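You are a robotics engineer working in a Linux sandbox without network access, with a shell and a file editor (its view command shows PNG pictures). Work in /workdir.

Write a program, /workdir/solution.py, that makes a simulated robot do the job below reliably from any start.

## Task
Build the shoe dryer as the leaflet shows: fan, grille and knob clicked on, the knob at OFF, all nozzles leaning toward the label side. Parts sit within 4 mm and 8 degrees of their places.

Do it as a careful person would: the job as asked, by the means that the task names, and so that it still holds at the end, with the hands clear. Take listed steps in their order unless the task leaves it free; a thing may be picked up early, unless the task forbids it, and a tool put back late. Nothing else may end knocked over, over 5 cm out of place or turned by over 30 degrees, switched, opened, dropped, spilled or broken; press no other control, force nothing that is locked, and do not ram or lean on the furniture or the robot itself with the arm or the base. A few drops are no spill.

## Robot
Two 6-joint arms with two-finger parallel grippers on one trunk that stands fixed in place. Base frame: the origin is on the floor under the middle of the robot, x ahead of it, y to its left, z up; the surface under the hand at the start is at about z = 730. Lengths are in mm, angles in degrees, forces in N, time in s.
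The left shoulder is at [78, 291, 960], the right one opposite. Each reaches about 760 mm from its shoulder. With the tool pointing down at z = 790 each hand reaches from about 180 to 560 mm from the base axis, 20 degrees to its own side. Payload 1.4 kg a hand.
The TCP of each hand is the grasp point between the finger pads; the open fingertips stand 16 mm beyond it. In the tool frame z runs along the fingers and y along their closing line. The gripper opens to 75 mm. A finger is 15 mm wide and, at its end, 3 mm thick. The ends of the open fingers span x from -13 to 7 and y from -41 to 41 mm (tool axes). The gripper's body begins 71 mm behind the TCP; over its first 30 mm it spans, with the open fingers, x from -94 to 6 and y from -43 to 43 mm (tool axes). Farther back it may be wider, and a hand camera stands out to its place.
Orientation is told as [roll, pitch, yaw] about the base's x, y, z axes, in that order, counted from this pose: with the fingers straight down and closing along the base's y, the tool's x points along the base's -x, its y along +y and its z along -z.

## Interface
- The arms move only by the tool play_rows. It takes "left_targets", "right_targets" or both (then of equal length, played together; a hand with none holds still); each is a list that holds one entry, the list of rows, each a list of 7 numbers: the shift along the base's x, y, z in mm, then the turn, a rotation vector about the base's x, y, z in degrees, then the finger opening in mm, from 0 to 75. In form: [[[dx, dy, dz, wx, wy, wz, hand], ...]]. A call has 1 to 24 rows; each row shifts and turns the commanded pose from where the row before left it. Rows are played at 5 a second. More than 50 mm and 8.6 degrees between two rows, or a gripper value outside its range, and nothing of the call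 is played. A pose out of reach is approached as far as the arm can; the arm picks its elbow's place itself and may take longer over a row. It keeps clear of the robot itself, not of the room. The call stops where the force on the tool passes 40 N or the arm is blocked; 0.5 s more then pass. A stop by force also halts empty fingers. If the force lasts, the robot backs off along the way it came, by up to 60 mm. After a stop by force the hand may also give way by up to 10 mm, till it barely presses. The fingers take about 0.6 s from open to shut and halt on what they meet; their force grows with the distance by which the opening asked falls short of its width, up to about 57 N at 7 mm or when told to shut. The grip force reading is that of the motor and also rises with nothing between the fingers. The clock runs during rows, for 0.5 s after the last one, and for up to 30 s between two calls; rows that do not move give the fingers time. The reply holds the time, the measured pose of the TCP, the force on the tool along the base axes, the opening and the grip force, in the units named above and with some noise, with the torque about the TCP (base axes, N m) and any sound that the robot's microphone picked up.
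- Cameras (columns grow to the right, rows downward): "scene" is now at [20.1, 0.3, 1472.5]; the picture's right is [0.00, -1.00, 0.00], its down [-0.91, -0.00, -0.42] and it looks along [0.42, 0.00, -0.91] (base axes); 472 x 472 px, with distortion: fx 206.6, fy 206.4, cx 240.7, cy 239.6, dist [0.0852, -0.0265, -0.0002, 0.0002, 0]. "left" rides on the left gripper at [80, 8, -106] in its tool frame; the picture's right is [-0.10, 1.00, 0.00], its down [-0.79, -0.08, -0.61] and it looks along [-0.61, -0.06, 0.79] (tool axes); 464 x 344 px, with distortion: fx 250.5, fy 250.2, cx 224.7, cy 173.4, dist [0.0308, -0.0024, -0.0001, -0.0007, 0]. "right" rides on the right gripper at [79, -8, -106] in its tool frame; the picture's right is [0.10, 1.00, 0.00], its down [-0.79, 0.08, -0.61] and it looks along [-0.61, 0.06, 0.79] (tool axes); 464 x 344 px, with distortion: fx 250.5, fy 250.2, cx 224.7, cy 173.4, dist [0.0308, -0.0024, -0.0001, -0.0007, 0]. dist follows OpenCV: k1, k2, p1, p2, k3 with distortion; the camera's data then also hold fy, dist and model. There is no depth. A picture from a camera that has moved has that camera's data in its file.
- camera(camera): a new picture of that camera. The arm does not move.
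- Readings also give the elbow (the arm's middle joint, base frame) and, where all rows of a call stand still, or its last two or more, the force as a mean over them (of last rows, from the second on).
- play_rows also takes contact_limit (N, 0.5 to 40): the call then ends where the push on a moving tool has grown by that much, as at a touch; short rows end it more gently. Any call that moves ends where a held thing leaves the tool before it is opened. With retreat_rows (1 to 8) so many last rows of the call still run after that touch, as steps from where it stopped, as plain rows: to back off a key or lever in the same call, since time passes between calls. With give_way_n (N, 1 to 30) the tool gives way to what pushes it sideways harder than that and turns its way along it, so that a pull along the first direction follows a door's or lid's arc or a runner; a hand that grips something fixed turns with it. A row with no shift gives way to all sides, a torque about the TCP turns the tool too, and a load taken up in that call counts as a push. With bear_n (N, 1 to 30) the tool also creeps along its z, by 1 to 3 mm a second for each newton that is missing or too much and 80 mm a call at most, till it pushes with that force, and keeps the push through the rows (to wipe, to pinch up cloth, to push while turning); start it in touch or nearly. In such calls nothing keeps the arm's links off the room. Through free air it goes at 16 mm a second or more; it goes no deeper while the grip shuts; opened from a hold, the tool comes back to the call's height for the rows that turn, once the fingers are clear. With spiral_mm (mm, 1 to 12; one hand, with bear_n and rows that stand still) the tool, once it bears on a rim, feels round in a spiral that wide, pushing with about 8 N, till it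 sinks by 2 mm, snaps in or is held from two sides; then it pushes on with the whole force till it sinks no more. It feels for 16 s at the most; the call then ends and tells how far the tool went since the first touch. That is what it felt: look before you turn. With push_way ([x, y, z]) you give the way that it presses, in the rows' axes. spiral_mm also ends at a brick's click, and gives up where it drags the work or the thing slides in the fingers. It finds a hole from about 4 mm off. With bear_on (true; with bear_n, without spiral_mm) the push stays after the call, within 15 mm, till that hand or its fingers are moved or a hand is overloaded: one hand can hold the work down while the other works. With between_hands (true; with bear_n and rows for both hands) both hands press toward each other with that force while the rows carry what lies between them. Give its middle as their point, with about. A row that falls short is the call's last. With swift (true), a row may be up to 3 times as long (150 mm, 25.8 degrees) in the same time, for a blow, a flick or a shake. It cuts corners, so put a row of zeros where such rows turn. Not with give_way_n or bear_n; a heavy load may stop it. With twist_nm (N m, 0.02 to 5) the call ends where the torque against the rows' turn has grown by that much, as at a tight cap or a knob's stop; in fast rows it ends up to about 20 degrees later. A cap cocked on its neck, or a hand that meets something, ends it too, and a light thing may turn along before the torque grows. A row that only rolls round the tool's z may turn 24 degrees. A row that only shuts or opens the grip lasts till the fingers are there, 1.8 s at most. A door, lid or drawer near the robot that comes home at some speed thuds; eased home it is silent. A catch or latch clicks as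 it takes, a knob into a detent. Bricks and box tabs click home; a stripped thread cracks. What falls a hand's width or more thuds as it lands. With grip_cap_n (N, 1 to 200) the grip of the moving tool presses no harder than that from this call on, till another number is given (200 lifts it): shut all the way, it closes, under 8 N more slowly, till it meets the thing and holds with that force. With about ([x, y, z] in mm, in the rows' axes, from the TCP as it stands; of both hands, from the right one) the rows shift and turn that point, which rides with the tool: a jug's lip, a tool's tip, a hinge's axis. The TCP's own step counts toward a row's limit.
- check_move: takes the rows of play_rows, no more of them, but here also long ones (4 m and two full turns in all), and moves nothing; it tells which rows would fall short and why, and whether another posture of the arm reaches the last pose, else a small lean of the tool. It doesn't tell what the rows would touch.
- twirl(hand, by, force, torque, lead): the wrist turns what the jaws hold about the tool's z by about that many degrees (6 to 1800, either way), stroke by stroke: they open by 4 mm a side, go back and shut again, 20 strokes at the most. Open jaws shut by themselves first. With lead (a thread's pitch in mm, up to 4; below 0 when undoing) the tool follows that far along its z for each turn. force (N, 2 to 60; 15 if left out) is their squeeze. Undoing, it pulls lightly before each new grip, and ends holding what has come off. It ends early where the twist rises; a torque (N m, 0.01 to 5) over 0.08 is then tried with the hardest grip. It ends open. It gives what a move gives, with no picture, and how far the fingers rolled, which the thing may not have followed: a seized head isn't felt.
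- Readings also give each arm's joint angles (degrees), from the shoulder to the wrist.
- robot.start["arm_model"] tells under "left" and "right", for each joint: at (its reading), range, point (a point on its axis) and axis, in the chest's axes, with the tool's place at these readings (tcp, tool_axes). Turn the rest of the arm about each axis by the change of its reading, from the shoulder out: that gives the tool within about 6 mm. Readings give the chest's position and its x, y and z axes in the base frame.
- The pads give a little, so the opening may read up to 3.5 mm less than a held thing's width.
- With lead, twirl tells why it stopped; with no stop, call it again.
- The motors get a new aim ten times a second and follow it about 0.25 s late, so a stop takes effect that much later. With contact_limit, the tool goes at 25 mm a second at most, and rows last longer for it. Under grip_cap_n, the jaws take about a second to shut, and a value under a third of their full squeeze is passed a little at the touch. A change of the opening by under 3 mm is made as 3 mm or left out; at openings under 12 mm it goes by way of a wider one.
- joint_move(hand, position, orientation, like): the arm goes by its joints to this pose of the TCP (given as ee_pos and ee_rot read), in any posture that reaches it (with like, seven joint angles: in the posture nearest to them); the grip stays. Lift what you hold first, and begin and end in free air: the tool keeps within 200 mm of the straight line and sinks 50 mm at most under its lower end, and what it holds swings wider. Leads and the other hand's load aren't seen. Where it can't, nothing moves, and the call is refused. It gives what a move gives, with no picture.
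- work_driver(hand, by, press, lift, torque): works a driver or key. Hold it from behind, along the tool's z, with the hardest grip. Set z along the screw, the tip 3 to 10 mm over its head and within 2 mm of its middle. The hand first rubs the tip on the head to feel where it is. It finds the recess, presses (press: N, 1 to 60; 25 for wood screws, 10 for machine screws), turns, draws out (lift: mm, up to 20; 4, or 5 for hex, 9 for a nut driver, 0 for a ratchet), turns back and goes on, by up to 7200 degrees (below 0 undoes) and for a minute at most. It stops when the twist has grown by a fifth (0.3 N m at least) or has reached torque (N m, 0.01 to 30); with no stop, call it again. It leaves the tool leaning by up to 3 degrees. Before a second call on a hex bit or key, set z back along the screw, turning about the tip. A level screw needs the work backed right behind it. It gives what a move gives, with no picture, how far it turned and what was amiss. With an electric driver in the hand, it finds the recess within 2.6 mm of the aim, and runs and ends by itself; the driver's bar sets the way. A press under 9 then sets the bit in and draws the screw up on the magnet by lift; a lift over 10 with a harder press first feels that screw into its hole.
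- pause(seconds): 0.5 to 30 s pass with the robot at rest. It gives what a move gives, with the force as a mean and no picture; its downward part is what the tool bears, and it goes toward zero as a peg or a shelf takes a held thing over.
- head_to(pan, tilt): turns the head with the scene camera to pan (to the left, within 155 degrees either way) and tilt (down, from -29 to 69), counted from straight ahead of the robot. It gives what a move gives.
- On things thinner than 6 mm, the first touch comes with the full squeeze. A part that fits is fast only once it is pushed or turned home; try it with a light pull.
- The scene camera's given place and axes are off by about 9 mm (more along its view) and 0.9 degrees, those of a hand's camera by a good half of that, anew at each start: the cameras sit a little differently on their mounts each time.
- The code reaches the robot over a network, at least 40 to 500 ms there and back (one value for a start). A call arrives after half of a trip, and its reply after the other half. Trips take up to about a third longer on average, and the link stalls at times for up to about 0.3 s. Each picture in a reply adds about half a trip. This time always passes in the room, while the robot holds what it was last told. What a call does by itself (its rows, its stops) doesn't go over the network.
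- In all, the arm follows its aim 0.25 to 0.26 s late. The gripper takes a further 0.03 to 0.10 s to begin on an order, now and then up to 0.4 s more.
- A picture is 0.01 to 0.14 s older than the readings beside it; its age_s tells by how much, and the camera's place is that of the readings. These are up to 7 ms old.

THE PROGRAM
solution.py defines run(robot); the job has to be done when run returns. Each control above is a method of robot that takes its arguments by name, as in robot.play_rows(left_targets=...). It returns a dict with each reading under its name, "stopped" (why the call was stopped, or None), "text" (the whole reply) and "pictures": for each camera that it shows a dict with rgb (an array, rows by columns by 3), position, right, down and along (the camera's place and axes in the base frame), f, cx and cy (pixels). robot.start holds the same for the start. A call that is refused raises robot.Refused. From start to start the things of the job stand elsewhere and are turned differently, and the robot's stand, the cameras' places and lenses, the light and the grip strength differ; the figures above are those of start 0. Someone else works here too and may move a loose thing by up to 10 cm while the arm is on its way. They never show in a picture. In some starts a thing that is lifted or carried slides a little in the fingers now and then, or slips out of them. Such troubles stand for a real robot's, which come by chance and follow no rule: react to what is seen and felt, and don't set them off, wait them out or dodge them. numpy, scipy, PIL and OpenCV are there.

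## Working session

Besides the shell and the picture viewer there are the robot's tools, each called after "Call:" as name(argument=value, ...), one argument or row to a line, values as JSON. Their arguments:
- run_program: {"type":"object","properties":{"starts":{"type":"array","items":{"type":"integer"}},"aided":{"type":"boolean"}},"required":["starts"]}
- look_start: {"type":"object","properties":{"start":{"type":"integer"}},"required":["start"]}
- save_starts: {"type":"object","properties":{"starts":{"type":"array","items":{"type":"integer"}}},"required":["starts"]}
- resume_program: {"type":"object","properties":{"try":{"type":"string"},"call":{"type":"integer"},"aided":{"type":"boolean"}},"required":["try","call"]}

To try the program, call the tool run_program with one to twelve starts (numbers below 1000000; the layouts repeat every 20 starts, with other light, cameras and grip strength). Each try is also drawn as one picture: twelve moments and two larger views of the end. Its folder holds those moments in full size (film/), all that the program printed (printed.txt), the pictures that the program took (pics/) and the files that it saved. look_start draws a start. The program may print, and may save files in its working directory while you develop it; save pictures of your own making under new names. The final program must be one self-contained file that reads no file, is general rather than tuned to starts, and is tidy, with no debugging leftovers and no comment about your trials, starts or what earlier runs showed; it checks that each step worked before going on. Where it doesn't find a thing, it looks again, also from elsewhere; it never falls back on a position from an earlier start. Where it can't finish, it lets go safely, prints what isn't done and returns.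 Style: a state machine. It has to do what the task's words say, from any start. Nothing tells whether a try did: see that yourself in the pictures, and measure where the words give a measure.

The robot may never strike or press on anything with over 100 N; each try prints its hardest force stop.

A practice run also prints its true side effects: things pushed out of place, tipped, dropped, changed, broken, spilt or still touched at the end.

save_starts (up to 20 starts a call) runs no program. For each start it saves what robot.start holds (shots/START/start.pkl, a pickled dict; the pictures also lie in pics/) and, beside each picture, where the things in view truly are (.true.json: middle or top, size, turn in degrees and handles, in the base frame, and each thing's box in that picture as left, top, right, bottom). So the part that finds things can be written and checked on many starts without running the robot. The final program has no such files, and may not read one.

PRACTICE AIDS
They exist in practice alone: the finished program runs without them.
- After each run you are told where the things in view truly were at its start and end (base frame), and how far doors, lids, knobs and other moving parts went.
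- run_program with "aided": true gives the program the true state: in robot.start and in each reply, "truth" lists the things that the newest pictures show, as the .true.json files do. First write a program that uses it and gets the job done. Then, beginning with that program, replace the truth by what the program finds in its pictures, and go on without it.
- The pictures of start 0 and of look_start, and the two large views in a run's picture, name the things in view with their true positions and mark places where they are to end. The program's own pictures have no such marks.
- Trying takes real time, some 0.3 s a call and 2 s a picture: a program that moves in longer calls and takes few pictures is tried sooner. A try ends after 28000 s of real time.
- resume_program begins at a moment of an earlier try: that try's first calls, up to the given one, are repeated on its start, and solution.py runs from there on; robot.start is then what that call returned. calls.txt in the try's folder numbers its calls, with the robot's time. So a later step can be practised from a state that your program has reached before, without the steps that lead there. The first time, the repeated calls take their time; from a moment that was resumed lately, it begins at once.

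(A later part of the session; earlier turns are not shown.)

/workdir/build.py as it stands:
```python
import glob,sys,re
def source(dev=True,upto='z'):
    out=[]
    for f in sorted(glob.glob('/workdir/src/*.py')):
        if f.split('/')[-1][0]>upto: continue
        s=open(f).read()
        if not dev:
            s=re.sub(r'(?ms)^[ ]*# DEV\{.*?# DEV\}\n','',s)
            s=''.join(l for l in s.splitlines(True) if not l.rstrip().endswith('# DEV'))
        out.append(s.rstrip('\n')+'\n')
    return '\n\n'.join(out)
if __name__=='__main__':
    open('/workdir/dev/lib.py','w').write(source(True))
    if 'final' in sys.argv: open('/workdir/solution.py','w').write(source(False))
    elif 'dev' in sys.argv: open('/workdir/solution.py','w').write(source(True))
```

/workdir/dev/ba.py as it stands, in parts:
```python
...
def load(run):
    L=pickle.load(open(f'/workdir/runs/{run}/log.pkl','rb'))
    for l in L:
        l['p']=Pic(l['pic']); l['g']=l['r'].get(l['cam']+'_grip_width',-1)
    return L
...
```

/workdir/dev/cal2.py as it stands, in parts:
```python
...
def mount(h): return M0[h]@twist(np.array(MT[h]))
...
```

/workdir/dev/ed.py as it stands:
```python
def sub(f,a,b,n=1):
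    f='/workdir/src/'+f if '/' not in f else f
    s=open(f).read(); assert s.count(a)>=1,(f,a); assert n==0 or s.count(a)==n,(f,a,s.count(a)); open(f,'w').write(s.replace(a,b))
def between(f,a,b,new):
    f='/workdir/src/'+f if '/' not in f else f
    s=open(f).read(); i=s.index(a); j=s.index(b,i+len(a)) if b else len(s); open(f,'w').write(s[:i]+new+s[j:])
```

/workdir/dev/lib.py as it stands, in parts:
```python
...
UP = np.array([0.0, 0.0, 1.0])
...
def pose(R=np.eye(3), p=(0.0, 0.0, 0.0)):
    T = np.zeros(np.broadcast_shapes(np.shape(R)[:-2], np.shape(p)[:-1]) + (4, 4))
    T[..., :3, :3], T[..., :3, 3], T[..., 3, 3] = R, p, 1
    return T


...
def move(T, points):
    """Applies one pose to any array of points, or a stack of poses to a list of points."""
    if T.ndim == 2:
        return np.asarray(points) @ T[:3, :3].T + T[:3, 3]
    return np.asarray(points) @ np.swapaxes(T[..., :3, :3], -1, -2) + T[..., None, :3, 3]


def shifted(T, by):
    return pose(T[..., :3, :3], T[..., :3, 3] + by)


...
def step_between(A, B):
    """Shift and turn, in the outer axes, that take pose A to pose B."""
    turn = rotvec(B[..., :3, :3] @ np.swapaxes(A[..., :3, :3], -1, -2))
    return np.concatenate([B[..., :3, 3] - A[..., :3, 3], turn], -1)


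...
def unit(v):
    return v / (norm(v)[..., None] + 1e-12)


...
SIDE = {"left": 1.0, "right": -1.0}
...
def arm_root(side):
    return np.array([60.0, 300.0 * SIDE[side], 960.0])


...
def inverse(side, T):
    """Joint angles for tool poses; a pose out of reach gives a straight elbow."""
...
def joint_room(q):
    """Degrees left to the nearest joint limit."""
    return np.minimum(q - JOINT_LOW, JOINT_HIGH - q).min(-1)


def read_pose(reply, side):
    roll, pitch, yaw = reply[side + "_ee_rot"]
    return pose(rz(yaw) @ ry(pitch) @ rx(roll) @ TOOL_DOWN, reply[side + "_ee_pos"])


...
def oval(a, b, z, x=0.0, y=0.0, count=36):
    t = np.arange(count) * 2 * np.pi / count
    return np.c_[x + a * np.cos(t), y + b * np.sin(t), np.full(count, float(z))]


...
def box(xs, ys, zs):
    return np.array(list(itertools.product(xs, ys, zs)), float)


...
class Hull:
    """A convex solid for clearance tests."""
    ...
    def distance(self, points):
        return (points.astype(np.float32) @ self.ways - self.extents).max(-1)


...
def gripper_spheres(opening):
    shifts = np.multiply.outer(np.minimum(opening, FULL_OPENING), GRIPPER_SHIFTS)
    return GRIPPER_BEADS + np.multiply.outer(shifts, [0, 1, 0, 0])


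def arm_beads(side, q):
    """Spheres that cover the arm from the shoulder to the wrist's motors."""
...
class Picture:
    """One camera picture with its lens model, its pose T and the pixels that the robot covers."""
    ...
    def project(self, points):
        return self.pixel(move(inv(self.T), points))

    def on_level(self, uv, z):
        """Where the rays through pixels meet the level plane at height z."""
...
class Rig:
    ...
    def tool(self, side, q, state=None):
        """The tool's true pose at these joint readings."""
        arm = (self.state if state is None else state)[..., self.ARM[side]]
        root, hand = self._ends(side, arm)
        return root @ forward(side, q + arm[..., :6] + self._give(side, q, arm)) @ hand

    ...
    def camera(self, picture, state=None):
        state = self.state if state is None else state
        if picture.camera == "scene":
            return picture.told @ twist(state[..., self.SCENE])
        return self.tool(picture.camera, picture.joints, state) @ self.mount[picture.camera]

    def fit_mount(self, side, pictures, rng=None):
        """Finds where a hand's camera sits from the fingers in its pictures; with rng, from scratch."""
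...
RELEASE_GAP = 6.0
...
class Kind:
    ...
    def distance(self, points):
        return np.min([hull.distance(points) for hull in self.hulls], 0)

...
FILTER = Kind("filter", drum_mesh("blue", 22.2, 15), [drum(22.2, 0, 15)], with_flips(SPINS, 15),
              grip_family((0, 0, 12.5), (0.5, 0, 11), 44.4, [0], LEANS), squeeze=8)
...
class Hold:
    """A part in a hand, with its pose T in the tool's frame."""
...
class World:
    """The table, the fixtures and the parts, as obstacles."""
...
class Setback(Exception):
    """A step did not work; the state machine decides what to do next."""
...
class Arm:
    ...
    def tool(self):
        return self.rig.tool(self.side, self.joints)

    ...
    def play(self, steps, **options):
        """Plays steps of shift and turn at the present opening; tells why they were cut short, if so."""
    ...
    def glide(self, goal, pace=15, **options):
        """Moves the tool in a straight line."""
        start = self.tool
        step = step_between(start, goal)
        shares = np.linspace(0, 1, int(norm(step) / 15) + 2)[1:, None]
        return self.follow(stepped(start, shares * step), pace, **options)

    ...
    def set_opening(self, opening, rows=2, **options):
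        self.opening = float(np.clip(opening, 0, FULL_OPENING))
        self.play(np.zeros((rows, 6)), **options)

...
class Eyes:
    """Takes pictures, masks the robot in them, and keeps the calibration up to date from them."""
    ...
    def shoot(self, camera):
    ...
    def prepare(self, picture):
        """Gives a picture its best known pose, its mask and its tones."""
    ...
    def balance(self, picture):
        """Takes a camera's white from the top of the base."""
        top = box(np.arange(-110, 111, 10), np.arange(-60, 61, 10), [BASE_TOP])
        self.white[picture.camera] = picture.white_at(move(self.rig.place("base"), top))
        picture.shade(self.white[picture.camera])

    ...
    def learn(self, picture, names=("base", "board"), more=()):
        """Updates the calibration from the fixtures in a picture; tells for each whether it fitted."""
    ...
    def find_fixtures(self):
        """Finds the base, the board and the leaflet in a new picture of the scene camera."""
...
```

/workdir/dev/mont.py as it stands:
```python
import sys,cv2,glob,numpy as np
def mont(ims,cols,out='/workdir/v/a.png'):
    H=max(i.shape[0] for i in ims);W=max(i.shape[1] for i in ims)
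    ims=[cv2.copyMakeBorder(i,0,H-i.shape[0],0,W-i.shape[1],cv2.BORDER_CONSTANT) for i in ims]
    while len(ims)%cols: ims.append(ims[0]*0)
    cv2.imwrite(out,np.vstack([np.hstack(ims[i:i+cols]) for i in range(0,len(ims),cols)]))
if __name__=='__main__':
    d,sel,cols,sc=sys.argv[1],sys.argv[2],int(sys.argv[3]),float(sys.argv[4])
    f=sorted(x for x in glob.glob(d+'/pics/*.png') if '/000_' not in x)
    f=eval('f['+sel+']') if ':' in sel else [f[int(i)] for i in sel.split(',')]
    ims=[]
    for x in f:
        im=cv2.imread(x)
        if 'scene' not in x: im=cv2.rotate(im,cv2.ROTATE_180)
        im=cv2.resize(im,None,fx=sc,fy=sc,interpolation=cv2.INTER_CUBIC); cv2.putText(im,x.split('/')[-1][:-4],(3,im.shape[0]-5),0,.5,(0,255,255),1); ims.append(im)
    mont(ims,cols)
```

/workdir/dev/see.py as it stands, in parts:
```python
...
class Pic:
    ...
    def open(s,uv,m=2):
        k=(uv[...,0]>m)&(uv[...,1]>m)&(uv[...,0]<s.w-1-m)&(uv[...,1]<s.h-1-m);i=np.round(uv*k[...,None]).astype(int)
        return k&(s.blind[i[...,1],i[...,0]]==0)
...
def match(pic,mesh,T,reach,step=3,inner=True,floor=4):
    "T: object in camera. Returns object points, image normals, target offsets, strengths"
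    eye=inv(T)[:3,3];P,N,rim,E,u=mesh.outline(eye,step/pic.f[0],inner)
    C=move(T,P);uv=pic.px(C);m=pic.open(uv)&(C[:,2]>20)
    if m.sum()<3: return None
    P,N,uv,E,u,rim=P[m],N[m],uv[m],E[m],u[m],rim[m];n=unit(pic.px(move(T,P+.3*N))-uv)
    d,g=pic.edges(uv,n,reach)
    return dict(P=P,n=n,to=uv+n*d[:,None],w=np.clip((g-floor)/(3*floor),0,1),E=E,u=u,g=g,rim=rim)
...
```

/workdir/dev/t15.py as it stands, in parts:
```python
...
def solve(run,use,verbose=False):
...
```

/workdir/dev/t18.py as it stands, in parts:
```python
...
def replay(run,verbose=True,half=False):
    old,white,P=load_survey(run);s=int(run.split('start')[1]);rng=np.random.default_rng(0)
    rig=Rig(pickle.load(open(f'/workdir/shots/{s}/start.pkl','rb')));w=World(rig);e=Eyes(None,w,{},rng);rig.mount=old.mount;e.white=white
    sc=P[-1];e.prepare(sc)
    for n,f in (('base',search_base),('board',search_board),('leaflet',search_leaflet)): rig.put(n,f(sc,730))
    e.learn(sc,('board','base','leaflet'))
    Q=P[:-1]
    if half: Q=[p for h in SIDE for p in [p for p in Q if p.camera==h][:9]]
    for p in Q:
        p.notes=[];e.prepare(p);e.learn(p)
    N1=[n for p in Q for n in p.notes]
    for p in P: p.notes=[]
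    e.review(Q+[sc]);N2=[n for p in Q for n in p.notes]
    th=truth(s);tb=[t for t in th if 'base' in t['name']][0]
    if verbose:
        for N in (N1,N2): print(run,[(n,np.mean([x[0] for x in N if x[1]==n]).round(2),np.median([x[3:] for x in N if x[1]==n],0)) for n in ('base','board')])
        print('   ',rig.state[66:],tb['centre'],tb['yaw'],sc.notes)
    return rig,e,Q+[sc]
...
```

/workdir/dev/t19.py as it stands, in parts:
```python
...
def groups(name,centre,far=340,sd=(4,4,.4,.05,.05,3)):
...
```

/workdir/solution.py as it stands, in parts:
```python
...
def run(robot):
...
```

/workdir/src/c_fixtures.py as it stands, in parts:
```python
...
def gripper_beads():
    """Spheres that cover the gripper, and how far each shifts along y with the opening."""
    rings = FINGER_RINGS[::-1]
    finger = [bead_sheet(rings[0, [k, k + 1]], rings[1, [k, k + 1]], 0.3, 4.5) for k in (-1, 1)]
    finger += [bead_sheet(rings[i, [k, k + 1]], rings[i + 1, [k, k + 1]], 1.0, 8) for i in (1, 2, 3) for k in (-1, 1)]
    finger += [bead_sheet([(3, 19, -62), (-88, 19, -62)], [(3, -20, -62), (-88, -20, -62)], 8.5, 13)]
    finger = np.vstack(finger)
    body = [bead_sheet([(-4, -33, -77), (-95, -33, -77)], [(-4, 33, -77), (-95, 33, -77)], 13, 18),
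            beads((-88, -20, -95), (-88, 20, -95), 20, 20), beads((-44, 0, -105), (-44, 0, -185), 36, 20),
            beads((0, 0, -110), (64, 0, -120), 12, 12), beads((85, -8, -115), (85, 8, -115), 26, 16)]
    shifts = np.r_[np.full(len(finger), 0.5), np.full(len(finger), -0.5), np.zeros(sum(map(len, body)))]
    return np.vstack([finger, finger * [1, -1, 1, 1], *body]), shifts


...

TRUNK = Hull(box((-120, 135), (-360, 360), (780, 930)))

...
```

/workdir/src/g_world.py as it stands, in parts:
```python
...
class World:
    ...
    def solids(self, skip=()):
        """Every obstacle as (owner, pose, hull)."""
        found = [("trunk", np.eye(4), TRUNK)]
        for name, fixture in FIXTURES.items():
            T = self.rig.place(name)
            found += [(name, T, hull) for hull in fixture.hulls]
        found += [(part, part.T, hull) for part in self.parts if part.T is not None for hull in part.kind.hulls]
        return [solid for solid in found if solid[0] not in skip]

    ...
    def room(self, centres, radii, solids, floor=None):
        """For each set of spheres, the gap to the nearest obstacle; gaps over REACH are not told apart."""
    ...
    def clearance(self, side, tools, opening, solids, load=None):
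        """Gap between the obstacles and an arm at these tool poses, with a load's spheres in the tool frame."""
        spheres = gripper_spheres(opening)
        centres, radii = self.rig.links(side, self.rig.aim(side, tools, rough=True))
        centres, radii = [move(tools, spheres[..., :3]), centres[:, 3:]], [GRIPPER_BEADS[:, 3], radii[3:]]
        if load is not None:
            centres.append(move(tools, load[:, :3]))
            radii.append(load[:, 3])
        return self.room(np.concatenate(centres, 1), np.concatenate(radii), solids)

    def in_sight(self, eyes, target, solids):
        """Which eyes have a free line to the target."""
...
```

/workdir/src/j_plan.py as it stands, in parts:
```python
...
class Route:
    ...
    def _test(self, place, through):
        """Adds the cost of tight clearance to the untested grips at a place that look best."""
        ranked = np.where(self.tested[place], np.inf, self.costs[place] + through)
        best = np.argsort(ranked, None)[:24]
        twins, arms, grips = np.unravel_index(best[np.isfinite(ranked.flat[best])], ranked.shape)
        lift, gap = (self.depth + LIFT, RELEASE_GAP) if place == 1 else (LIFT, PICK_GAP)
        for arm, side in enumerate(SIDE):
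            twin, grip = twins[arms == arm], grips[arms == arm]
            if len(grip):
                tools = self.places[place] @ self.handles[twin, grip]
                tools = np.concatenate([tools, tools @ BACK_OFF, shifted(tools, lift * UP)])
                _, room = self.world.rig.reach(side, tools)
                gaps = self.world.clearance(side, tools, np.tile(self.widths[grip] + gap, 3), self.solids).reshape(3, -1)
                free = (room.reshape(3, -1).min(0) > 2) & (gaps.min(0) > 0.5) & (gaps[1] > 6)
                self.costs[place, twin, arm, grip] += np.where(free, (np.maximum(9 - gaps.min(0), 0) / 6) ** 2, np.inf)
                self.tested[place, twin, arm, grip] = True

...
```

View /workdir/runs/014_start1/film.png

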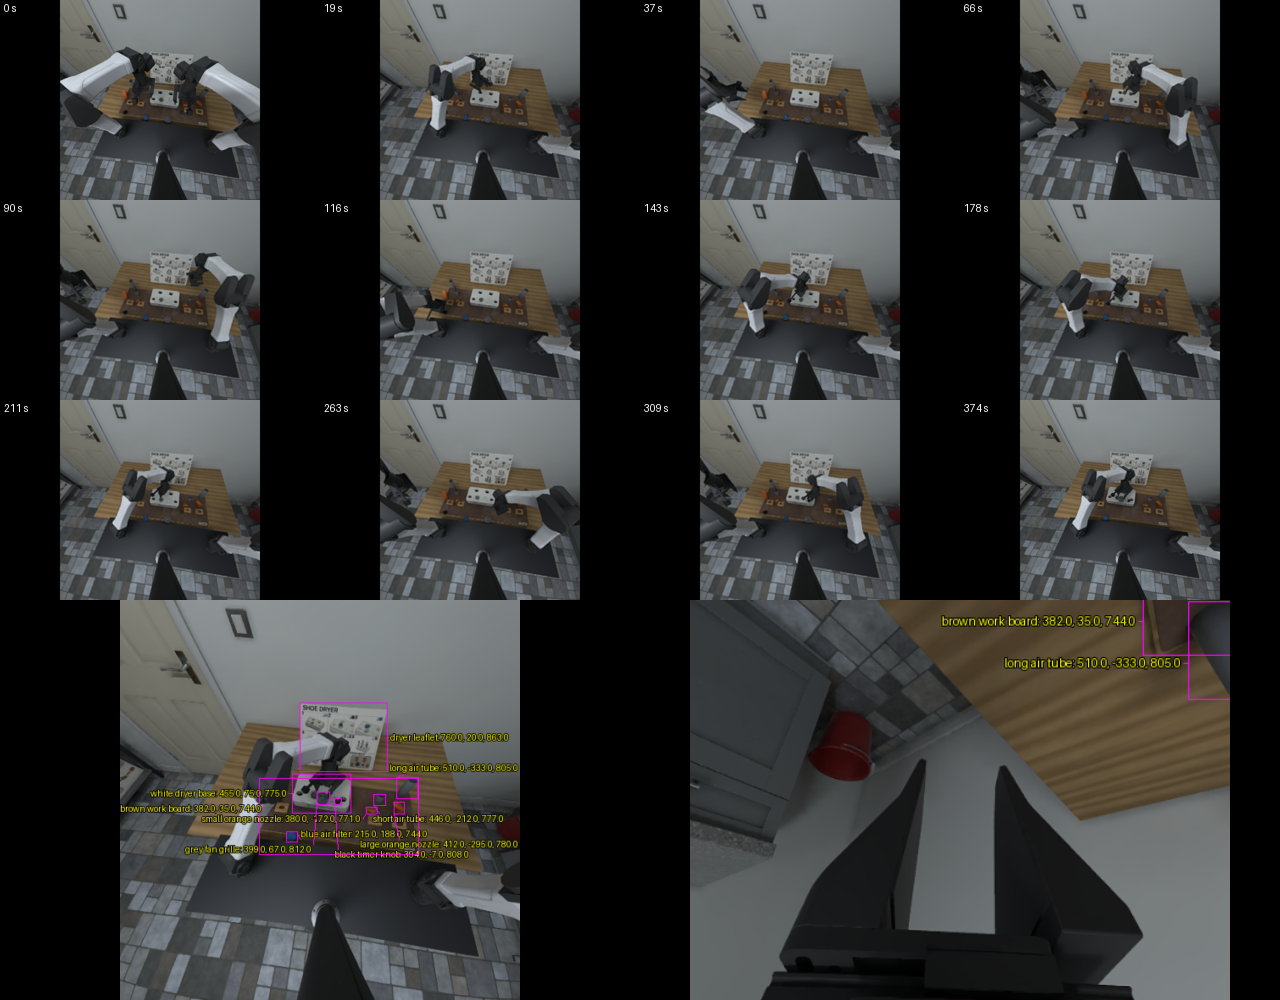

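```bash
cd /workdir && ls runs/014_start1/pics | grep png | tr '\n' ' ' | cut -c1-900; cd dev; python3 - <<'E'
import cv2,glob
from mont import mont
f=sorted(x for x in glob.glob('../runs/014_start1/pics/*.png') if '/000_' not in x)
ims=[]
for i in (0,19,20,21,34,35,36,39):
    im=cv2.imread(f[i]); im=(255*(im/255.)**.6).astype('uint8'); cv2.putText(im,f[i].split('/')[-1],(3,15),0,.5,(0,255,255),1); ims.append(im)
mont(ims,4)
E
```

```text
000_left.png 000_right.png 000_scene.png 004_scene.png 007_left.png 009_left.png 012_left.png 016_left.png 019_left.png 021_left.png 024_left.png 027_left.png 029_left.png 034_right.png 036_right.png 039_right.png 042_right.png 044_right.png 047_right.png 049_right.png 052_right.png 056_right.png 062_left.png 069_left.png 078_left.png 086_left.png 092_left.png 097_left.png 108_left.png 114_left.png 118_left.png 121_left.png 128_left.png 137_left.png 144_left.png 147_left.png 153_left.png 162_left.png 166_left.png 172_right.png 175_right.png 184_right.png 191_right.png 196_right.png 199_right.png 204_right.png 208_right.png 212_left.png 216_left.png 224_left.png 231_left.png 235_left.png 240_left.png 247_left.png 250_left.png 
```

View /workdir/v/a.png

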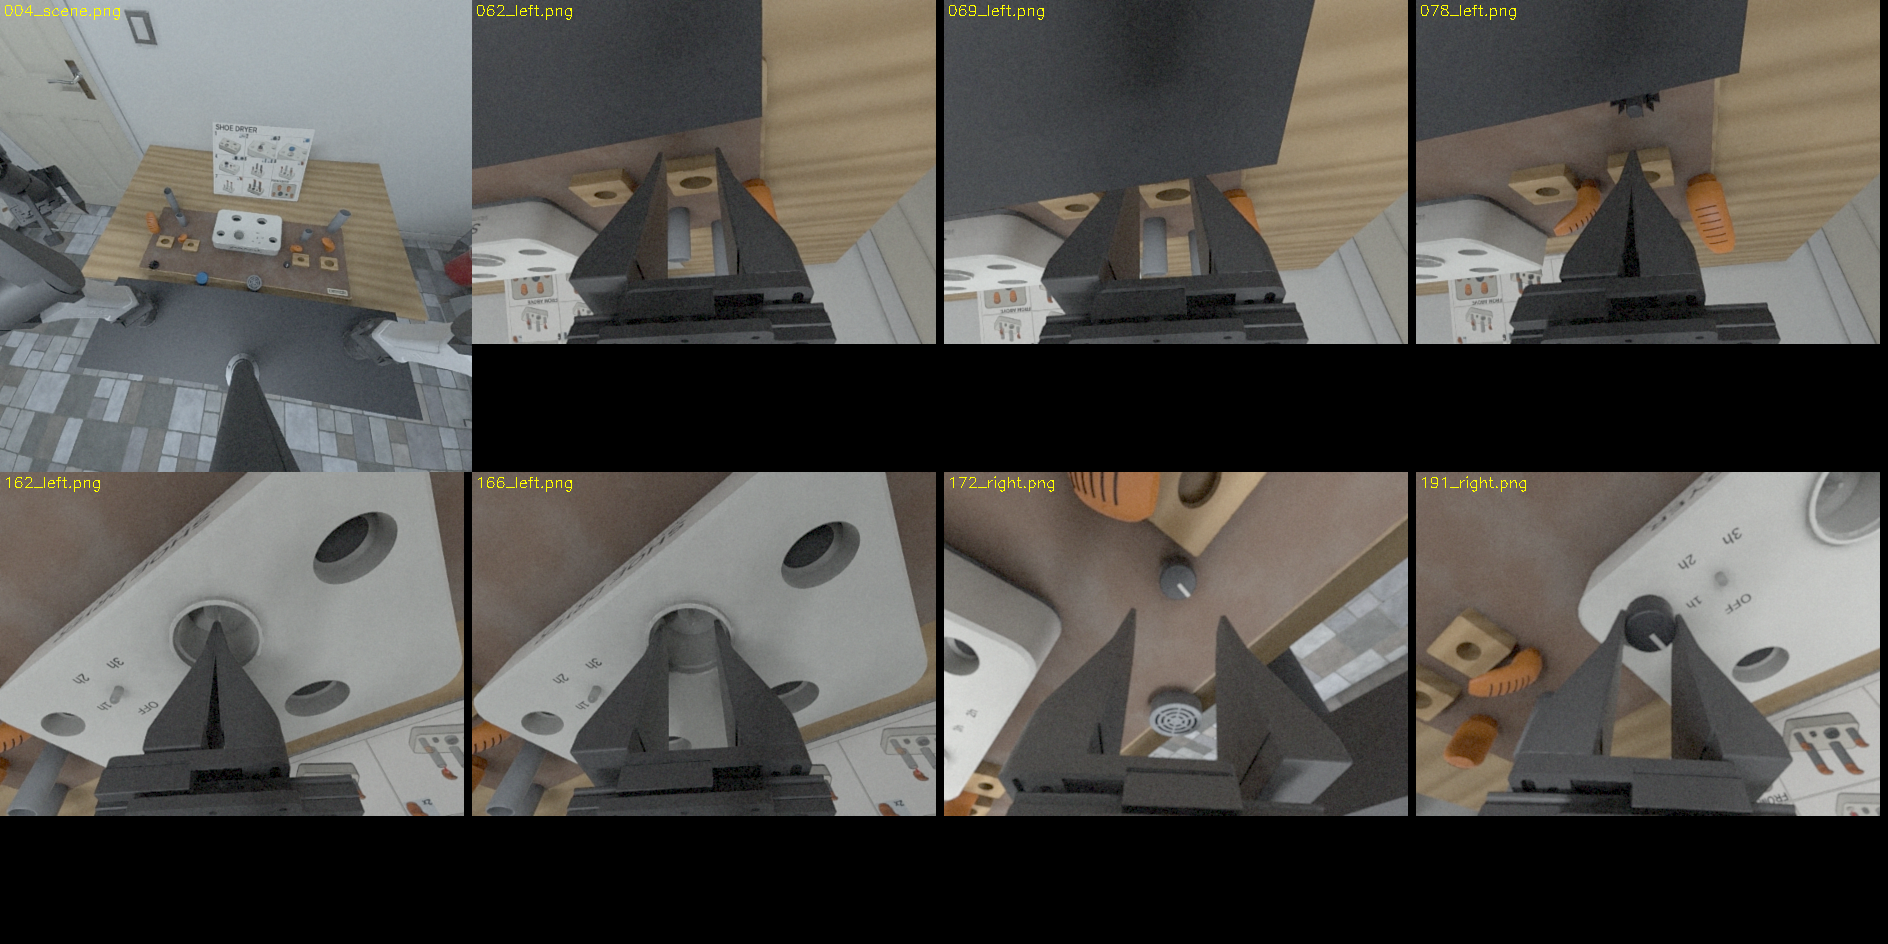

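```bash
cd /workdir/dev && cat ../runs/014_start1/pics/062_left.json | head -c 600; cat > t24.py <<'E'
from t14 import *
import glob
def picfile(f):
    d=json.load(open(f[:-4]+'.json'));d['rgb']=cv2.imread(f)[...,::-1];return d
def replay_pics(run,n=19):
    s=int(run.split('start')[1]);rng=np.random.default_rng(0);rig=Rig(pickle.load(open(f'/workdir/shots/{s}/start.pkl','rb')));w=World(rig);e=Eyes(None,w,{},rng);P=[]
    for i,f in enumerate(sorted(x for x in glob.glob(f'/workdir/runs/{run}/pics/*.png') if '/000_' not in x)):
        c=f[:-4].split('_')[-1];p=Picture(c,picfile(f),75.);p.postures={}
        if c in SIDE: p.joints=inverse(c,p.told@inv(rig.told_mount[c]))
        e.prepare(p);P.append(p)
        if i==0:
            e.shoot=lambda c:p;e.find_fixtures()
        elif i<n:
            if c not in e.white: e.balance(p);rig.fit_mount(c,[p],rng);e.prepare(p)
            e.learn(p)
    for p in P: p.T=rig.camera(p)
    return rig,P
rig,P=replay_pics('014_start1')
A=np.zeros((3,3));b=np.zeros(3)
for i,uv in ((0,(117,277)),(19,(290,117)),(20,(333,164)),(21,(323,73))):
    o=P[i].T[:3,3];d=unit(P[i].on_level(uv,600)-o);M=np.eye(3)-np.outer(d,d);A+=M;b+=M@o;print(o)
c=np.linalg.solve(A,b);print(c,[P[i].project(c) for i in (0,19,20,21)])
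print(P[0].on_level([(117,277),(398,313),(424,420),(79,369)],c[2]),P[19].on_level([(0,167),(290,0)],c[2]))
E
python3 t24.py
```

```text
{"position": [131.4, 421.0, 906.4], "right": [0.2813, 0.959, -0.0366], "down": [0.5832, -0.1406, 0.8001], "along": [0.7621, -0.2464, -0.5989], "f": 250.5, "cx": 224.7, "cy": 173.4, "fy": 250.2, "dist": [0.0308, -0.0024, -0.0001, -0.0007, 0], "model": "radial", "age_s": 0.038}[  21.54    9.9  1478.15]
[117.   427.27 902.49]
[124.34 424.35 881.44]
[132.26 422.7  896.35]
[160.81 434.35 860.71] [array([117.17, 276.84]), array([289.25, 114.28]), array([333.7 , 172.11]), array([325.6 ,  65.79])]
[[ 160.25  434.66  860.71]
 [ 162.74 -439.6   860.71]
 [ -74.86 -435.98  860.71]
 [ -83.62  421.09  860.71]] [[160.8  356.04 860.71]
 [137.08 434.5  860.71]]
```

```bash
cd /workdir/dev && cp ../solution.py sol_exp1.py && cat > ../solution.py <<'E'
import sys,pickle,time,re
sys.path.insert(0,'/workdir/dev')
from t22 import *
def run(robot):
    rng=np.random.default_rng(0);T0=read_pose(robot.start,'left');out=[]
    def probe(R,p,way):
        A=pose(R@TOOL_DOWN,p);B=shifted(A,way)
        r=robot.check_move(left_targets=[[[*map(float,step_between(T0,A)),75.]]+[[*map(float,step_between(A,B)/20),75.]]*20])
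        return r
    for R,p,way in ((np.eye(3),(330,100,750),(-200,0,0)),(rz(-90),(330,100,750),(-200,0,0)),(np.eye(3),(220,100,880),(0,0,-140)),(ry(-20),(380,400,760),(-200,0,0))):
        r=probe(R,p,way);print({k:v for k,v in r.items() if k!='pictures'})
    rig=Rig(robot.start);world=World(rig);a=Arm(robot,world,'left',rng)
    a.glide(pose(rz(-110)@TOOL_DOWN,(290,150,900)));a.glide(pose(rz(-110)@TOOL_DOWN,(290,150,820)));robot.camera(camera='left')
    a.glide(pose(rz(-110)@TOOL_DOWN,(290,150,790)));robot.camera(camera='left')
E
```

```text
(no output)
```

Call:
run_program(
  starts=[5],
)

```text
start 5: the program ran to its end; ended at 11 s after 9 calls; force stops 0; side effects: none; picture: runs/015_start5/film.png
truly, at the start (base frame, mm): white dryer base middle [542.0, -41.0, 775.0], turned -88.0 degrees; blue air filter middle [329.0, 222.0, 747.0], turned 20.0 degrees; short air tube middle [604.0, 289.0, 777.0], turned -33.0 degrees; small orange nozzle middle [496.0, 245.0, 771.0], turned 103.0 degrees; short air tube middle [578.0, -232.0, 777.0], turned -107.0 degrees; small orange nozzle middle [498.0, -306.0, 753.0], turned 0.0 degrees; long air tube middle [657.0, 208.0, 795.0], turned -74.0 degrees; large orange nozzle middle [435.0, 373.0, 780.0], turned -105.0 degrees; long air tube middle [367.0, -391.0, 805.0], turned 66.0 degrees; large orange nozzle middle [505.0, -403.0, 780.0], turned -144.0 degrees; black fan rotor middle [502.0, 180.0, 754.0], turned 134.0 degrees; grey fan grille middle [389.0, -98.0, 749.0], turned -88.0 degrees; black timer knob middle [429.0, -187.0, 748.0], turned -117.0 degrees; brown work board middle [487.0, -43.0, 744.0], turned -88.0 degrees
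truly, at the end (base frame, mm): white dryer base middle [542.0, -41.0, 775.0], turned -88.0 degrees; blue air filter middle [329.0, 222.0, 747.0], turned 20.0 degrees; short air tube middle [604.0, 289.0, 777.0], turned -33.0 degrees; small orange nozzle middle [496.0, 245.0, 771.0], turned 103.0 degrees; short air tube middle [578.0, -232.0, 777.0], turned -107.0 degrees; small orange nozzle middle [498.0, -306.0, 753.0], turned 0.0 degrees; long air tube middle [657.0, 208.0, 795.0], turned -74.0 degrees; long air tube middle [367.0, -391.0, 805.0], turned 66.0 degrees; large orange nozzle middle [505.0, -403.0, 780.0], turned -144.0 degrees; black fan rotor middle [502.0, 180.0, 754.0], turned 134.0 degrees; grey fan grille middle [389.0, -98.0, 749.0], turned -88.0 degrees; black timer knob middle [429.0, -187.0, 748.0], turned -117.0 degrees; brown work board middle [487.0, -43.0, 744.0], turned -88.0 degrees
{'stopped': None, 'text': "left hand would fall short: row 9, 10, 11, 12, 13, 14, 15, 16, 17, 18, 19, 20, 21 (row 9: the arm would meet the robot's body; short by 5.0 mm and 0.0 degrees; no clear posture reaches the last pose from here)", 'left hand would fall short': "row 9, 10, 11, 12, 13, 14, 15, 16, 17, 18, 19, 20, 21 (row 9: the arm would meet the robot's body; short by 5.0 mm and 0.0 degrees; no clear posture reaches the last pose from here)"}
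{'stopped': None, 'text': "left hand would fall short: row 12, 13, 14, 15, 16, 17, 18, 19, 20, 21 (row 12: the arm would meet the robot's body; short by 8.0 mm and 0.0 degrees; no clear posture reaches the last pose from here)", 'left hand would fall short': "row 12, 13, 14, 15, 16, 17, 18, 19, 20, 21 (row 12: the arm would meet the robot's body; short by 8.0 mm and 0.0 degrees; no clear posture reaches the last pose from here)"}
{'stopped': None, 'text': "left hand would fall short: row 20, 21 (row 20: the arm would meet the robot's body; short by 7.0 mm and 0.0 degrees; no clear posture reaches the last pose from here; it does with the tool turned by [0.0, 15.0, 0.0] degrees about the base axes)", 'left hand would fall short': "row 20, 21 (row 20: the arm would meet the robot's body; short by 7.0 mm and 0.0 degrees; no clear posture reaches the last pose from here; it does with the tool turned by [0.0, 15.0, 0.0] degrees about the base axes)"}
{'stopped': None, 'text': "left hand would fall short: row 10, 11, 12, 13, 14, 15, 16, 17, 18, 19, 20, 21 (row 10: the arm would meet the robot's body; short by 11.0 mm and 0.0 degrees; no clear posture reaches the last pose from here; it does with the tool turned by [-20.0, 21.0, -7.0] degrees about the base axes)", 'left hand would fall short': "row 10, 11, 12, 13, 14, 15, 16, 17, 18, 19, 20, 21 (row 10: the arm would meet the robot's body; short by 11.0 mm and 0.0 degrees; no clear posture reaches the last pose from here; it does with the tool turned by [-20.0, 21.0, -7.0] degrees about the base axes)"}
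```

```bash
cd /workdir/dev && python3 mont.py ../runs/015_start5 0:2 2 1.3; cat > ../solution.py <<'E'
import sys,pickle,time,re
sys.path.insert(0,'/workdir/dev')
from t22 import *
def run(robot):
    rng=np.random.default_rng(0);out=[]
    while len(out)<260:
        side=('left','right')[len(out)%2];T0=read_pose(robot.start,side)
        R=rx(rng.uniform(-30,30))@ry(rng.uniform(-30,35))@rz(rng.uniform(-130,130));op=float(rng.choice([10,40,75]))
        A=pose(R@TOOL_DOWN,(390,SIDE[side]*rng.uniform(-50,470),rng.uniform(735,830)));way=np.array([-253.,0,0])
        if min(joint_room(inverse(side,shifted(A,k*way))) for k in (0,.3,.6,.8))<2: continue
        r=robot.check_move(**{side+'_targets':[[[*map(float,step_between(T0,A)),op]]+[[*map(float,np.r_[way,0,0,0]/23),op]]*23]})
        m=re.search(r"\(row (\d+): ([^;]*); short by ([\d.]+) mm",r['text'])
        out.append((side,A,op,m.groups() if m else r['text']))
    pickle.dump(out,open('probe.pkl','wb'))
E
```

```text
(no output)
```

View /workdir/v/a.png

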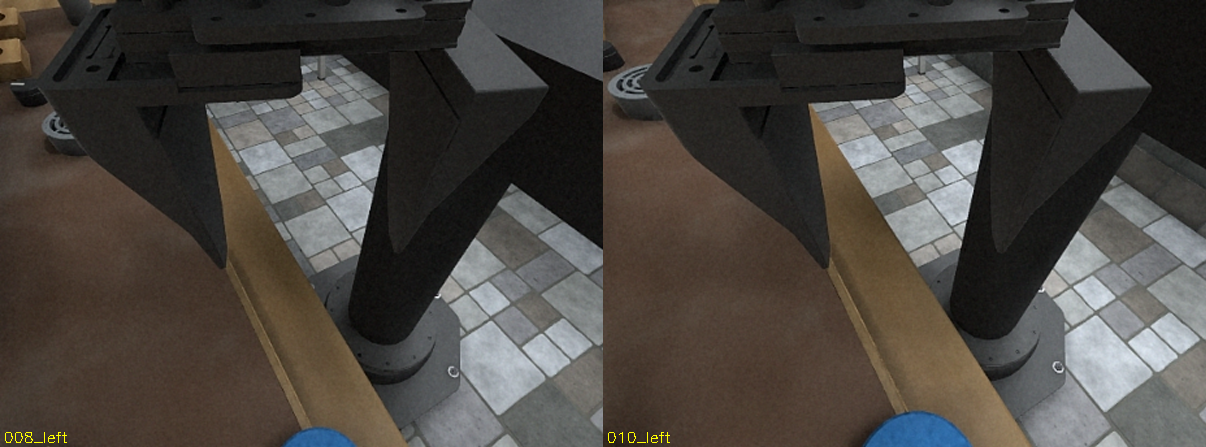

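Call:
run_program(
  starts=[5],
)

```text
start 5: the program ran to its end; ended at 62 s after 260 calls; force stops 0; side effects: none; picture: runs/016_start5/film.png
truly, at the start (base frame, mm): white dryer base middle [542.0, -41.0, 775.0], turned -88.0 degrees; blue air filter middle [329.0, 222.0, 747.0], turned 20.0 degrees; short air tube middle [604.0, 289.0, 777.0], turned -33.0 degrees; small orange nozzle middle [496.0, 245.0, 771.0], turned 103.0 degrees; short air tube middle [578.0, -232.0, 777.0], turned -107.0 degrees; small orange nozzle middle [498.0, -306.0, 753.0], turned 0.0 degrees; long air tube middle [657.0, 208.0, 795.0], turned -74.0 degrees; large orange nozzle middle [435.0, 373.0, 780.0], turned -105.0 degrees; long air tube middle [367.0, -391.0, 805.0], turned 66.0 degrees; large orange nozzle middle [505.0, -403.0, 780.0], turned -144.0 degrees; black fan rotor middle [502.0, 180.0, 754.0], turned 134.0 degrees; grey fan grille middle [389.0, -98.0, 749.0], turned -88.0 degrees; black timer knob middle [429.0, -187.0, 748.0], turned -117.0 degrees; brown work board middle [487.0, -43.0, 744.0], turned -88.0 degrees
truly, at the end (base frame, mm): white dryer base middle [542.0, -41.0, 775.0], turned -88.0 degrees; blue air filter middle [329.0, 222.0, 747.0], turned 20.0 degrees; short air tube middle [604.0, 289.0, 777.0], turned -33.0 degrees; small orange nozzle middle [496.0, 245.0, 771.0], turned 103.0 degrees; short air tube middle [578.0, -232.0, 777.0], turned -107.0 degrees; small orange nozzle middle [498.0, -306.0, 753.0], turned 0.0 degrees; long air tube middle [657.0, 208.0, 795.0], turned -74.0 degrees; large orange nozzle middle [435.0, 373.0, 780.0], turned -105.0 degrees; long air tube middle [367.0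, -391.0, 805.0], turned 66.0 degrees; large orange nozzle middle [505.0, -403.0, 780.0], turned -144.0 degrees; black fan rotor middle [502.0, 180.0, 754.0], turned 134.0 degrees; grey fan grille middle [389.0, -98.0, 749.0], turned -88.0 degrees; black timer knob middle [429.0, -187.0, 748.0], turned -117.0 degrees; brown work board middle [487.0, -43.0, 744.0], turned -88.0 degrees
```

```bash
cd /workdir/dev && cat > t25.py <<'E'
from t14 import *
import collections
out=pickle.load(open('../runs/016_start5/probe.pkl','rb'))
print(collections.Counter(o[3][1] if isinstance(o[3],tuple) else o[3] for o in out))
D=[]
for side,A,op,g in out:
    if isinstance(g,tuple) and 'body' in g[1] and int(g[0])>2: D.append((side,shifted(A,[-11*(int(g[0])-1)+float(g[2]),0,0]),op))
for zl in (700,760,790,820):
  H=Hull(box((-90,161),(-436,436),(zl,861)));R=[]
  for side,T,op in D:
    s=gripper_spheres(op);d=H.distance(move(T,s[:,:3]))-s[:,3];c,r=arm_beads(side,inverse(side,T));da=(H.distance(c)-r)[3:]
    R.append((d.min(),da.min(),op,*s[d.argmin()],T[1,3],da.argmin()))
  R=np.array(R);print(zl,len(R),np.percentile(R[:,0],[0,5,25,50,75,95,100]))
  if zl==760:
    for name,m in (('cam',R[:,3]>50),('rest',R[:,3]<=50)):
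        for op in (10,40,75): print(name,op,np.sort(R[m&(R[:,2]==op),0]).round())
    print(R[R[:,0]>8].round())
d=json.load(open('../runs/015_start5/pics/008_left.json'));d['rgb']=np.zeros((344,464,3),np.uint8);p=Picture('left',d)
for uv in ((510,180),(602,245),(500,38),(602,80)):
    u=np.array([463-uv[0]/1.3,343-uv[1]/1.3]);o=p.T[:3,3];r=p.on_level(u,0)-o;print(o+r*(161-o[0])/r[0])
E
python3 t25.py
```

```text
Counter({"the arm would meet the robot's body": 246, 'the arm would meet the other arm': 11, 'every row is in reach': 3})
700 246 [-22.13 -17.82  -6.2    1.91  13.61  24.67  32.69]
760 246 [-22.13 -17.61  -5.46   1.92  13.61  24.67  32.69]
cam 10 [-22. -19. -19. -18. -18. -17. -15. -15. -15. -14. -14. -14. -13. -13. -11. -11. -11.  -8.  -7.  -6.  -6.  -5.  -3.  -3.   0.   2.   3.  10.  11.  13.  19.  21.]
cam 40 [-21. -20. -20. -20. -18. -17. -17. -17. -15. -14. -13. -13. -11. -10. -10.  -7.  -7.  -5.  -2.  -1.  -1.  -0.  -0.   2.   2.   4.   4.   5.   6.   7.  10.  13.]
cam 75 [-19. -18. -17. -17. -15. -15. -14. -13. -12. -12. -11. -10.  -8.  -8.  -7.  -6.  -6.  -6.  -5.  -4.  -3.  -3.  -3.  -3.  -1.   2.   4.  27.  31.]
rest 10 [-10.  -7.  -7.  -7.  -4.  -0.  -0.   0.   3.   4.   5.   9.   9.  11.  11.  11.  12.  12.  14.  14.  15.  17.  17.  17.  18.  18.  19.  19.  19.  20.  20.  22.  22.  22.  23.  23.  24.  24.  24.
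  24.  25.  26.  27.  27.  29.  30.  30.  31.  31.  33.]
rest 40 [-3. -1.  1.  2.  3.  4.  6.  6.  6.  6.  7.  8.  9.  9. 10. 11. 12. 12. 12. 12. 13. 13. 14. 15. 15. 15. 16. 16. 16. 16. 16. 17. 17. 17. 17. 18. 18. 18. 18. 19. 19. 19. 19. 20. 20. 20. 20. 25.]
rest 75 [-21.  -6.  -5.  -3.  -3.  -2.  -2.  -2.  -2.  -2.  -1.  -1.  -1.  -1.  -1.  -1.  -0.  -0.  -0.  -0.   0.   0.   0.   0.   0.   1.   1.   1.   1.   1.   1.   1.   1.   1.   2.   2.   2.   2.   2.
   2.   2.   2.   2.   2.   3.   3.   3.   3.   3.   3.   3.   4.   4.   4.   4.]
[[  14.  132.   40.    7.  -42.  -45.    1.  413.   11.]
 [  17.  107.   40.    3.  -39.  -62.    8.  375.   11.]
 [  10.  117.   40.   85.   -8. -115.   26. -259.   11.]
 [  19.  108.   10.  -95.   33.  -77.   13.   12.   11.]
 [  13.   82.   10.   85.    8. -115.   26. -251.   11.]
 [  15.  129.   40.    7.   42.  -45.    1.  291.   11.]
 [  12.  104.   10.   -4.  -33.  -77.   13.    5.   11.]
 [  31.  113.   10.  -95.  -33.  -77.   13.  316.   11.]
 [  20.   98.   40.    3.   39.  -62.    8. -253.   11.]
 [  20.   60.   10.   -4.  -33.  -77.   13. -342.   11.]
 [  10.   80.   10.   85.   -8. -115.   26. -240.    8.]
 [  16.   69.   40.  -62.   39.  -62.    8.  430.   11.]
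 [  29.  123.   10.  -75.  -27.  -45.    1. -322.   11.]
 [  12.   88.   10.  -95.  -33.  -77.   13.   49.   11.]
 [  23.  101.   10.  -95.  -33.  -77.   13.  220.   11.]
 [  11.   43.   40.  -95.   33.  -77.   13.  -35.   11.]
 [  31.  134.   75.   85.   -8. -115.   26.  304.   11.]
 [  15.   70.   40.    3.  -39.  -62.    8.  465.   11.]
 [  13.  126.   40.    6.  -23.   16.    0. -243.   11.]
 [   9.  111.   10.    6.    8.   16.    0. -274.   11.]
 [  18.  118.   40.   -5.   23.   16.    0. -264.   11.]
 [  19.   74.   10.   85.    8. -115.   26.  269.   11.]
 [  16.  136.   40.    6.  -23.   16.    0.  259.   11.]
 [  17.   93.   40.    3.   39.  -62.    8. -245.   11.]
 [  19.   89.   40.    7.   42.  -45.    1.  -18.   11.]
 [  24.  108.   10.    6.    8.   16.    0. -292.   11.]
 [  23.  107.   10.    6.   12.   -7.    0. -438.    8.]
 [  12.  117.   40.    7.  -42.  -49.    1.  168.   11.]
 [  24.   73.   10.   -4.   33.  -77.   13. -123.   11.]
 [  27.  127.   10.    7.  -27.  -45.    1. -176.   11.]
 [  18.   86.   10.   -4.  -33.  -77.   13. -344.   11.]
 [  15.   91.   10.   -4.  -33.  -77.   13. -428.   11.]
 [  24.   96.   10.   -4.   33.  -77.   13.   60.    8.]
 [   8.  121.   40.   -8.   23.   13.    0. -273.   11.]
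 [  20.  101.   40.  -88.  -39.  -62.    8.  120.   11.]
 [  11.  117.   10.    7.  -27.  -49.    1.  178.   11.]
 [  17.   89.   10.  -19.  -33.  -77.   13.  160.   11.]
 [  18.  122.   40.    3.   39.  -62.    8.  296.   11.]
 [  27.  116.   10.   -5.    8.   16.    0.  228.   11.]
 [  18.  105.   10.   -4.   33.  -77.   13. -436.   11.]
 [  27.  142.   75.   85.   -8. -115.   26. -243.   11.]
 [  19.   57.   10.   -4.  -33.  -77.   13.  148.    8.]
 [  22.   96.   10.   -4.   33.  -77.   13. -175.   11.]
 [  31.  125.   10.   -4.  -33.  -77.   13.  -23.   11.]
 [  19.   88.   10.   -4.   33.  -77.   13. -194.   11.]
 [   9.  113.   40.    6.   23.   16.    0.  351.   11.]
 [  17.   74.   10.   -4.  -33.  -77.   13.  461.   11.]
 [  18.   94.   40.    3.   39.  -62.    8. -300.   11.]
 [  10.   31.   40.  -44.    0. -125.   36.  248.   11.]
 [  30.  138.   10.    6.    8.   16.    0. -252.   11.]
 [  11.  105.   10.    6.    8.   16.    0.  331.   11.]
 [  25.  115.   10.  -95.  -33.  -77.   13. -356.   11.]
 [  16.  124.   40.  -94.  -42.  -55.    1.  373.   11.]
 [  17.  107.   40.  -75.   42.  -45.    1.  -95.   11.]
 [  13.   60.   40.   85.    8. -115.   26.  -48.   11.]
 [  19.  134.   40.    6.   23.   16.    0.  399.   11.]
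 [   9.   87.   40.  -95.   33.  -77.   13. -104.   11.]
 [  13.  100.   40.  -75.   42.  -45.    1.  -48.   11.]
 [  26.  127.   10.    6.   -8.   16.    0.  435.   11.]
 [  15.  105.   40.  -95.   33.  -77.   13.  -53.   11.]
 [  22.   83.   10.  -50.  -33.  -77.   13. -426.   11.]
 [  30.  135.   10.    6.    8.   16.    0.  183.   11.]
 [  17.  113.   40.  -75.   42.  -45.    1. -350.   11.]
 [  19.   92.   40.    3.   39.  -62.    8. -413.   11.]
 [  14.  113.   10.  -95.  -33.  -77.   13. -205.   11.]
 [  19.   66.   40.    3.   39.  -62.    8.  -79.   11.]
 [  17.  120.   10.  -95.   33.  -77.   13.  257.   11.]
 [  20.   96.   40.    3.  -39.  -62.    8. -384.   11.]
 [  12.   68.   40.  -95.   33.  -77.   13.   38.   11.]
 [  20.   62.   10.  -95.   33.  -77.   13. -133.   11.]
 [  33.  149.   10.    6.   -8.   16.    0. -337.   11.]
 [  22.  118.   10.   -4.  -33.  -77.   13.  -64.   11.]
 [  16.  125.   40.  -40.  -37.  -33.    1.  340.   11.]
 [  14.  107.   10.  -95.   33.  -77.   13.  -35.   11.]
 [  21.   96.   10.   85.   -8. -115.   26.  413.   11.]
 [  16.  109.   40.   -5.  -23.   16.    0.  201.   11.]
 [  11.  116.   10.    3.   24.  -62.    8.  262.   11.]
 [  18.  110.   40.  -10.   39.  -62.    8.  442.   11.]
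 [  24.  106.   10.   -4.  -33.  -77.   13.  359.   11.]
 [  12.  117.   40.  -81.  -42.  -49.    1. -350.   11.]
 [  11.  127.   10.   85.   -8. -115.   26. -182.   11.]
 [  12.  126.   40.   -5.  -23.   16.    0.  223.   11.]
 [  25.  140.   40.    8.  -42.  -52.    1.  268.   11.]
 [  20.  107.   40.    3.   39.  -62.    8.  -59.   11.]
 [   9.   76.   10.   -4.   33.  -77.   13. -168.   11.]]
790 246 [-22.13 -17.61  -4.35   2.28  14.42  25.28  32.69]
820 246 [-22.13 -17.53  -3.41   3.49  15.15  26.59  32.69]
[161.   147.85 790.66]
[161.   201.32 794.66]
[161.   102.24 851.66]
[161.   155.42 854.97]
```

```bash
cd /workdir/dev && python3 - <<'E'
from ed import *
sub('c_fixtures.py','TRUNK = Hull(box((-120, 135), (-360, 360), (780, 930)))','''TRUNK = Hull(box((-90, 162), (-437, 437), (788, 862)))
SHOULDERS = [Hull(oval(62, 62, 0, *arm_root(side)[:2], count=12)[:, None].repeat(2, 1).reshape(-1, 3) + np.tile([[0, 0, 860], [0, 0, 990]], (12, 1))) for side in SIDE]
# The robot keeps these corners of the fully opened gripper off its trunk, whatever the opening.
GUARDED = np.vstack([box((10, -95), (-64, 64), (-70, -52)), box((7, -7), (-41, 41), [16])])''')
between('c_fixtures.py','SHOULDERS =','# The robot keeps','''SHOULDERS = [Hull(np.vstack([oval(62, 62, z, *arm_root(side)[:2], count=12) for z in (860, 990)])) for side in SIDE]
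''')
sub('c_fixtures.py','(85, 8, -115), 26, 16)','(85, 8, -115), 22, 16)')
sub('g_world.py','found = [("trunk", np.eye(4), TRUNK)]','found = [("trunk", np.eye(4), hull) for hull in (TRUNK, *SHOULDERS)]')
sub('g_world.py','''        return self.room(np.concatenate(centres, 1), np.concatenate(radii), solids)
''','''        guard = TRUNK.distance(move(tools, GUARDED)).min(-1) - 4
        return np.minimum(self.room(np.concatenate(centres, 1), np.concatenate(radii), solids), guard)
''')
sub('j_plan.py','''                self.costs[place, twin, arm, grip] += np.where(free, (np.maximum(9 - gaps.min(0), 0) / 6) ** 2, np.inf)
''','''                eyes = (tools[len(grip):2 * len(grip)] @ self.world.rig.mount[side])[:, :3, 3]
                top = move(self.places[place], self.kind.centre) + (8 + self.depth * (place == 1)) * UP
                tight = (np.maximum(9 - gaps.min(0), 0) / 6) ** 2 + 3 * ~self.world.in_sight(eyes, top, self.solids)
                self.costs[place, twin, arm, grip] += np.where(free, tight, np.inf)
''')
s=open('sol_exp1.py').read()
s=s.replace('S=1\n','S=10\n').replace('''[l for l in r['text'].split('\\n') if not re.match(r'(left_|right_|time_s|chest|head pan)',l)])''','''[l for l in r['text'].split('\\n') if not re.match(r'(left|right|time_s|chest|head pan|stops so)',l)])''')
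s=s.replace("        arm.held=Hold(","        if abs(arm.width-leg.width)>(5 if seat.kind is not FILTER else 20): raise Setback('empty')\n        arm.held=Hold(")
s=s.replace("        pic=eyes.shoot(arm.side);inhand(arm,pic,(2,2,2,2,2,2));say('end'","        arm.reply=robot.pause(seconds=1);say('pause',arm,seat)\n        arm.play(np.zeros((6,6)),bear_n=1,push_way=[0,0,-1]);say('ease',arm,seat)\n        pic=eyes.shoot(arm.side);inhand(arm,pic,(2,2,2,2,2,2));say('end'")
s=s.replace("arm.set_opening(leg.width+RELEASE_GAP,4);","arm.set_opening(leg.width+RELEASE_GAP,4);print('opened',step_between(G2,arm.tool));").replace("        part.T=arm.tool@arm.held.T;","        G2=arm.tool;part.T=arm.tool@arm.held.T;")
s=s.replace("for n in (4,10,18,28):","for n in (3,8,14,20,28) if seat.kind is not FILTER else (2,4,7):")
open('sol_exp1.py','w').write(s);open('../solution.py','w').write(s)
E
python3 ../build.py; python3 t22.py 10 | cut -c1-200
```

```text
layout 10
   fan 0 (2.0, [('left', [334.0, 47.0, 740.0], 20), ('left', [447.0, 2.0, 765.0], 20)]) 0.6
   filter 0 (1.7, [('left', [304.0, 143.0, 740.0], 0), ('left', [447.0, 2.0, 800.0], 0)]) 0.5
   knob 0 (1.2, [('right', [282.0, -149.0, 740.0], 0), ('right', [443.0, -74.0, 800.0], 0)]) 0.3
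   grille 0 (1.4, [('left', [289.0, -64.0, 740.0], 0), ('left', [447.0, 2.0, 800.0], 0)]) 0.5
   long tube 0 (2.2, [('left', [543.0, 336.0, 740.0], 30), ('left', [530.0, 25.0, 780.0], 30)]) 0.1
   long tube 0 (1.1, [('right', [470.0, -297.0, 740.0], 20), ('right', [530.0, -85.0, 780.0], 20)]) 0.1
   short tube 0 (0.5, [('left', [515.0, 224.0, 740.0], 10), ('left', [445.0, 78.0, 780.0], 10)]) 0.1
   small nozzle 0 (0.8, [('left', [373.0, 146.0, 740.0], 10), ('left', [445.0, 78.0, 843.0], 10)]) 0.1
   small nozzle 0 (0.3, [('right', [313.0, -274.0, 740.0], 10), ('right', [445.0, -138.0, 843.0], 10)]) 0.1
   large nozzle 0 (9.5, [('left', [444.0, 326.0, 740.0], 10), ('left', [492.0, 251.0, 740.0], 10), ('left', [492.0, 251.0, 740.0], 40), ('left', [530.0, 25.0, 898.0], 40)]) 1.0
   large nozzle 128 (21.3, [('right', [311.0, -517.0, 764.0], 20), ('right', [314.0, -325.0, 774.0], 20), ('right', [314.0, -325.0, 774.0], 40), ('right', [530.0, -85.0, 898.0], 90)]) 1.3
```

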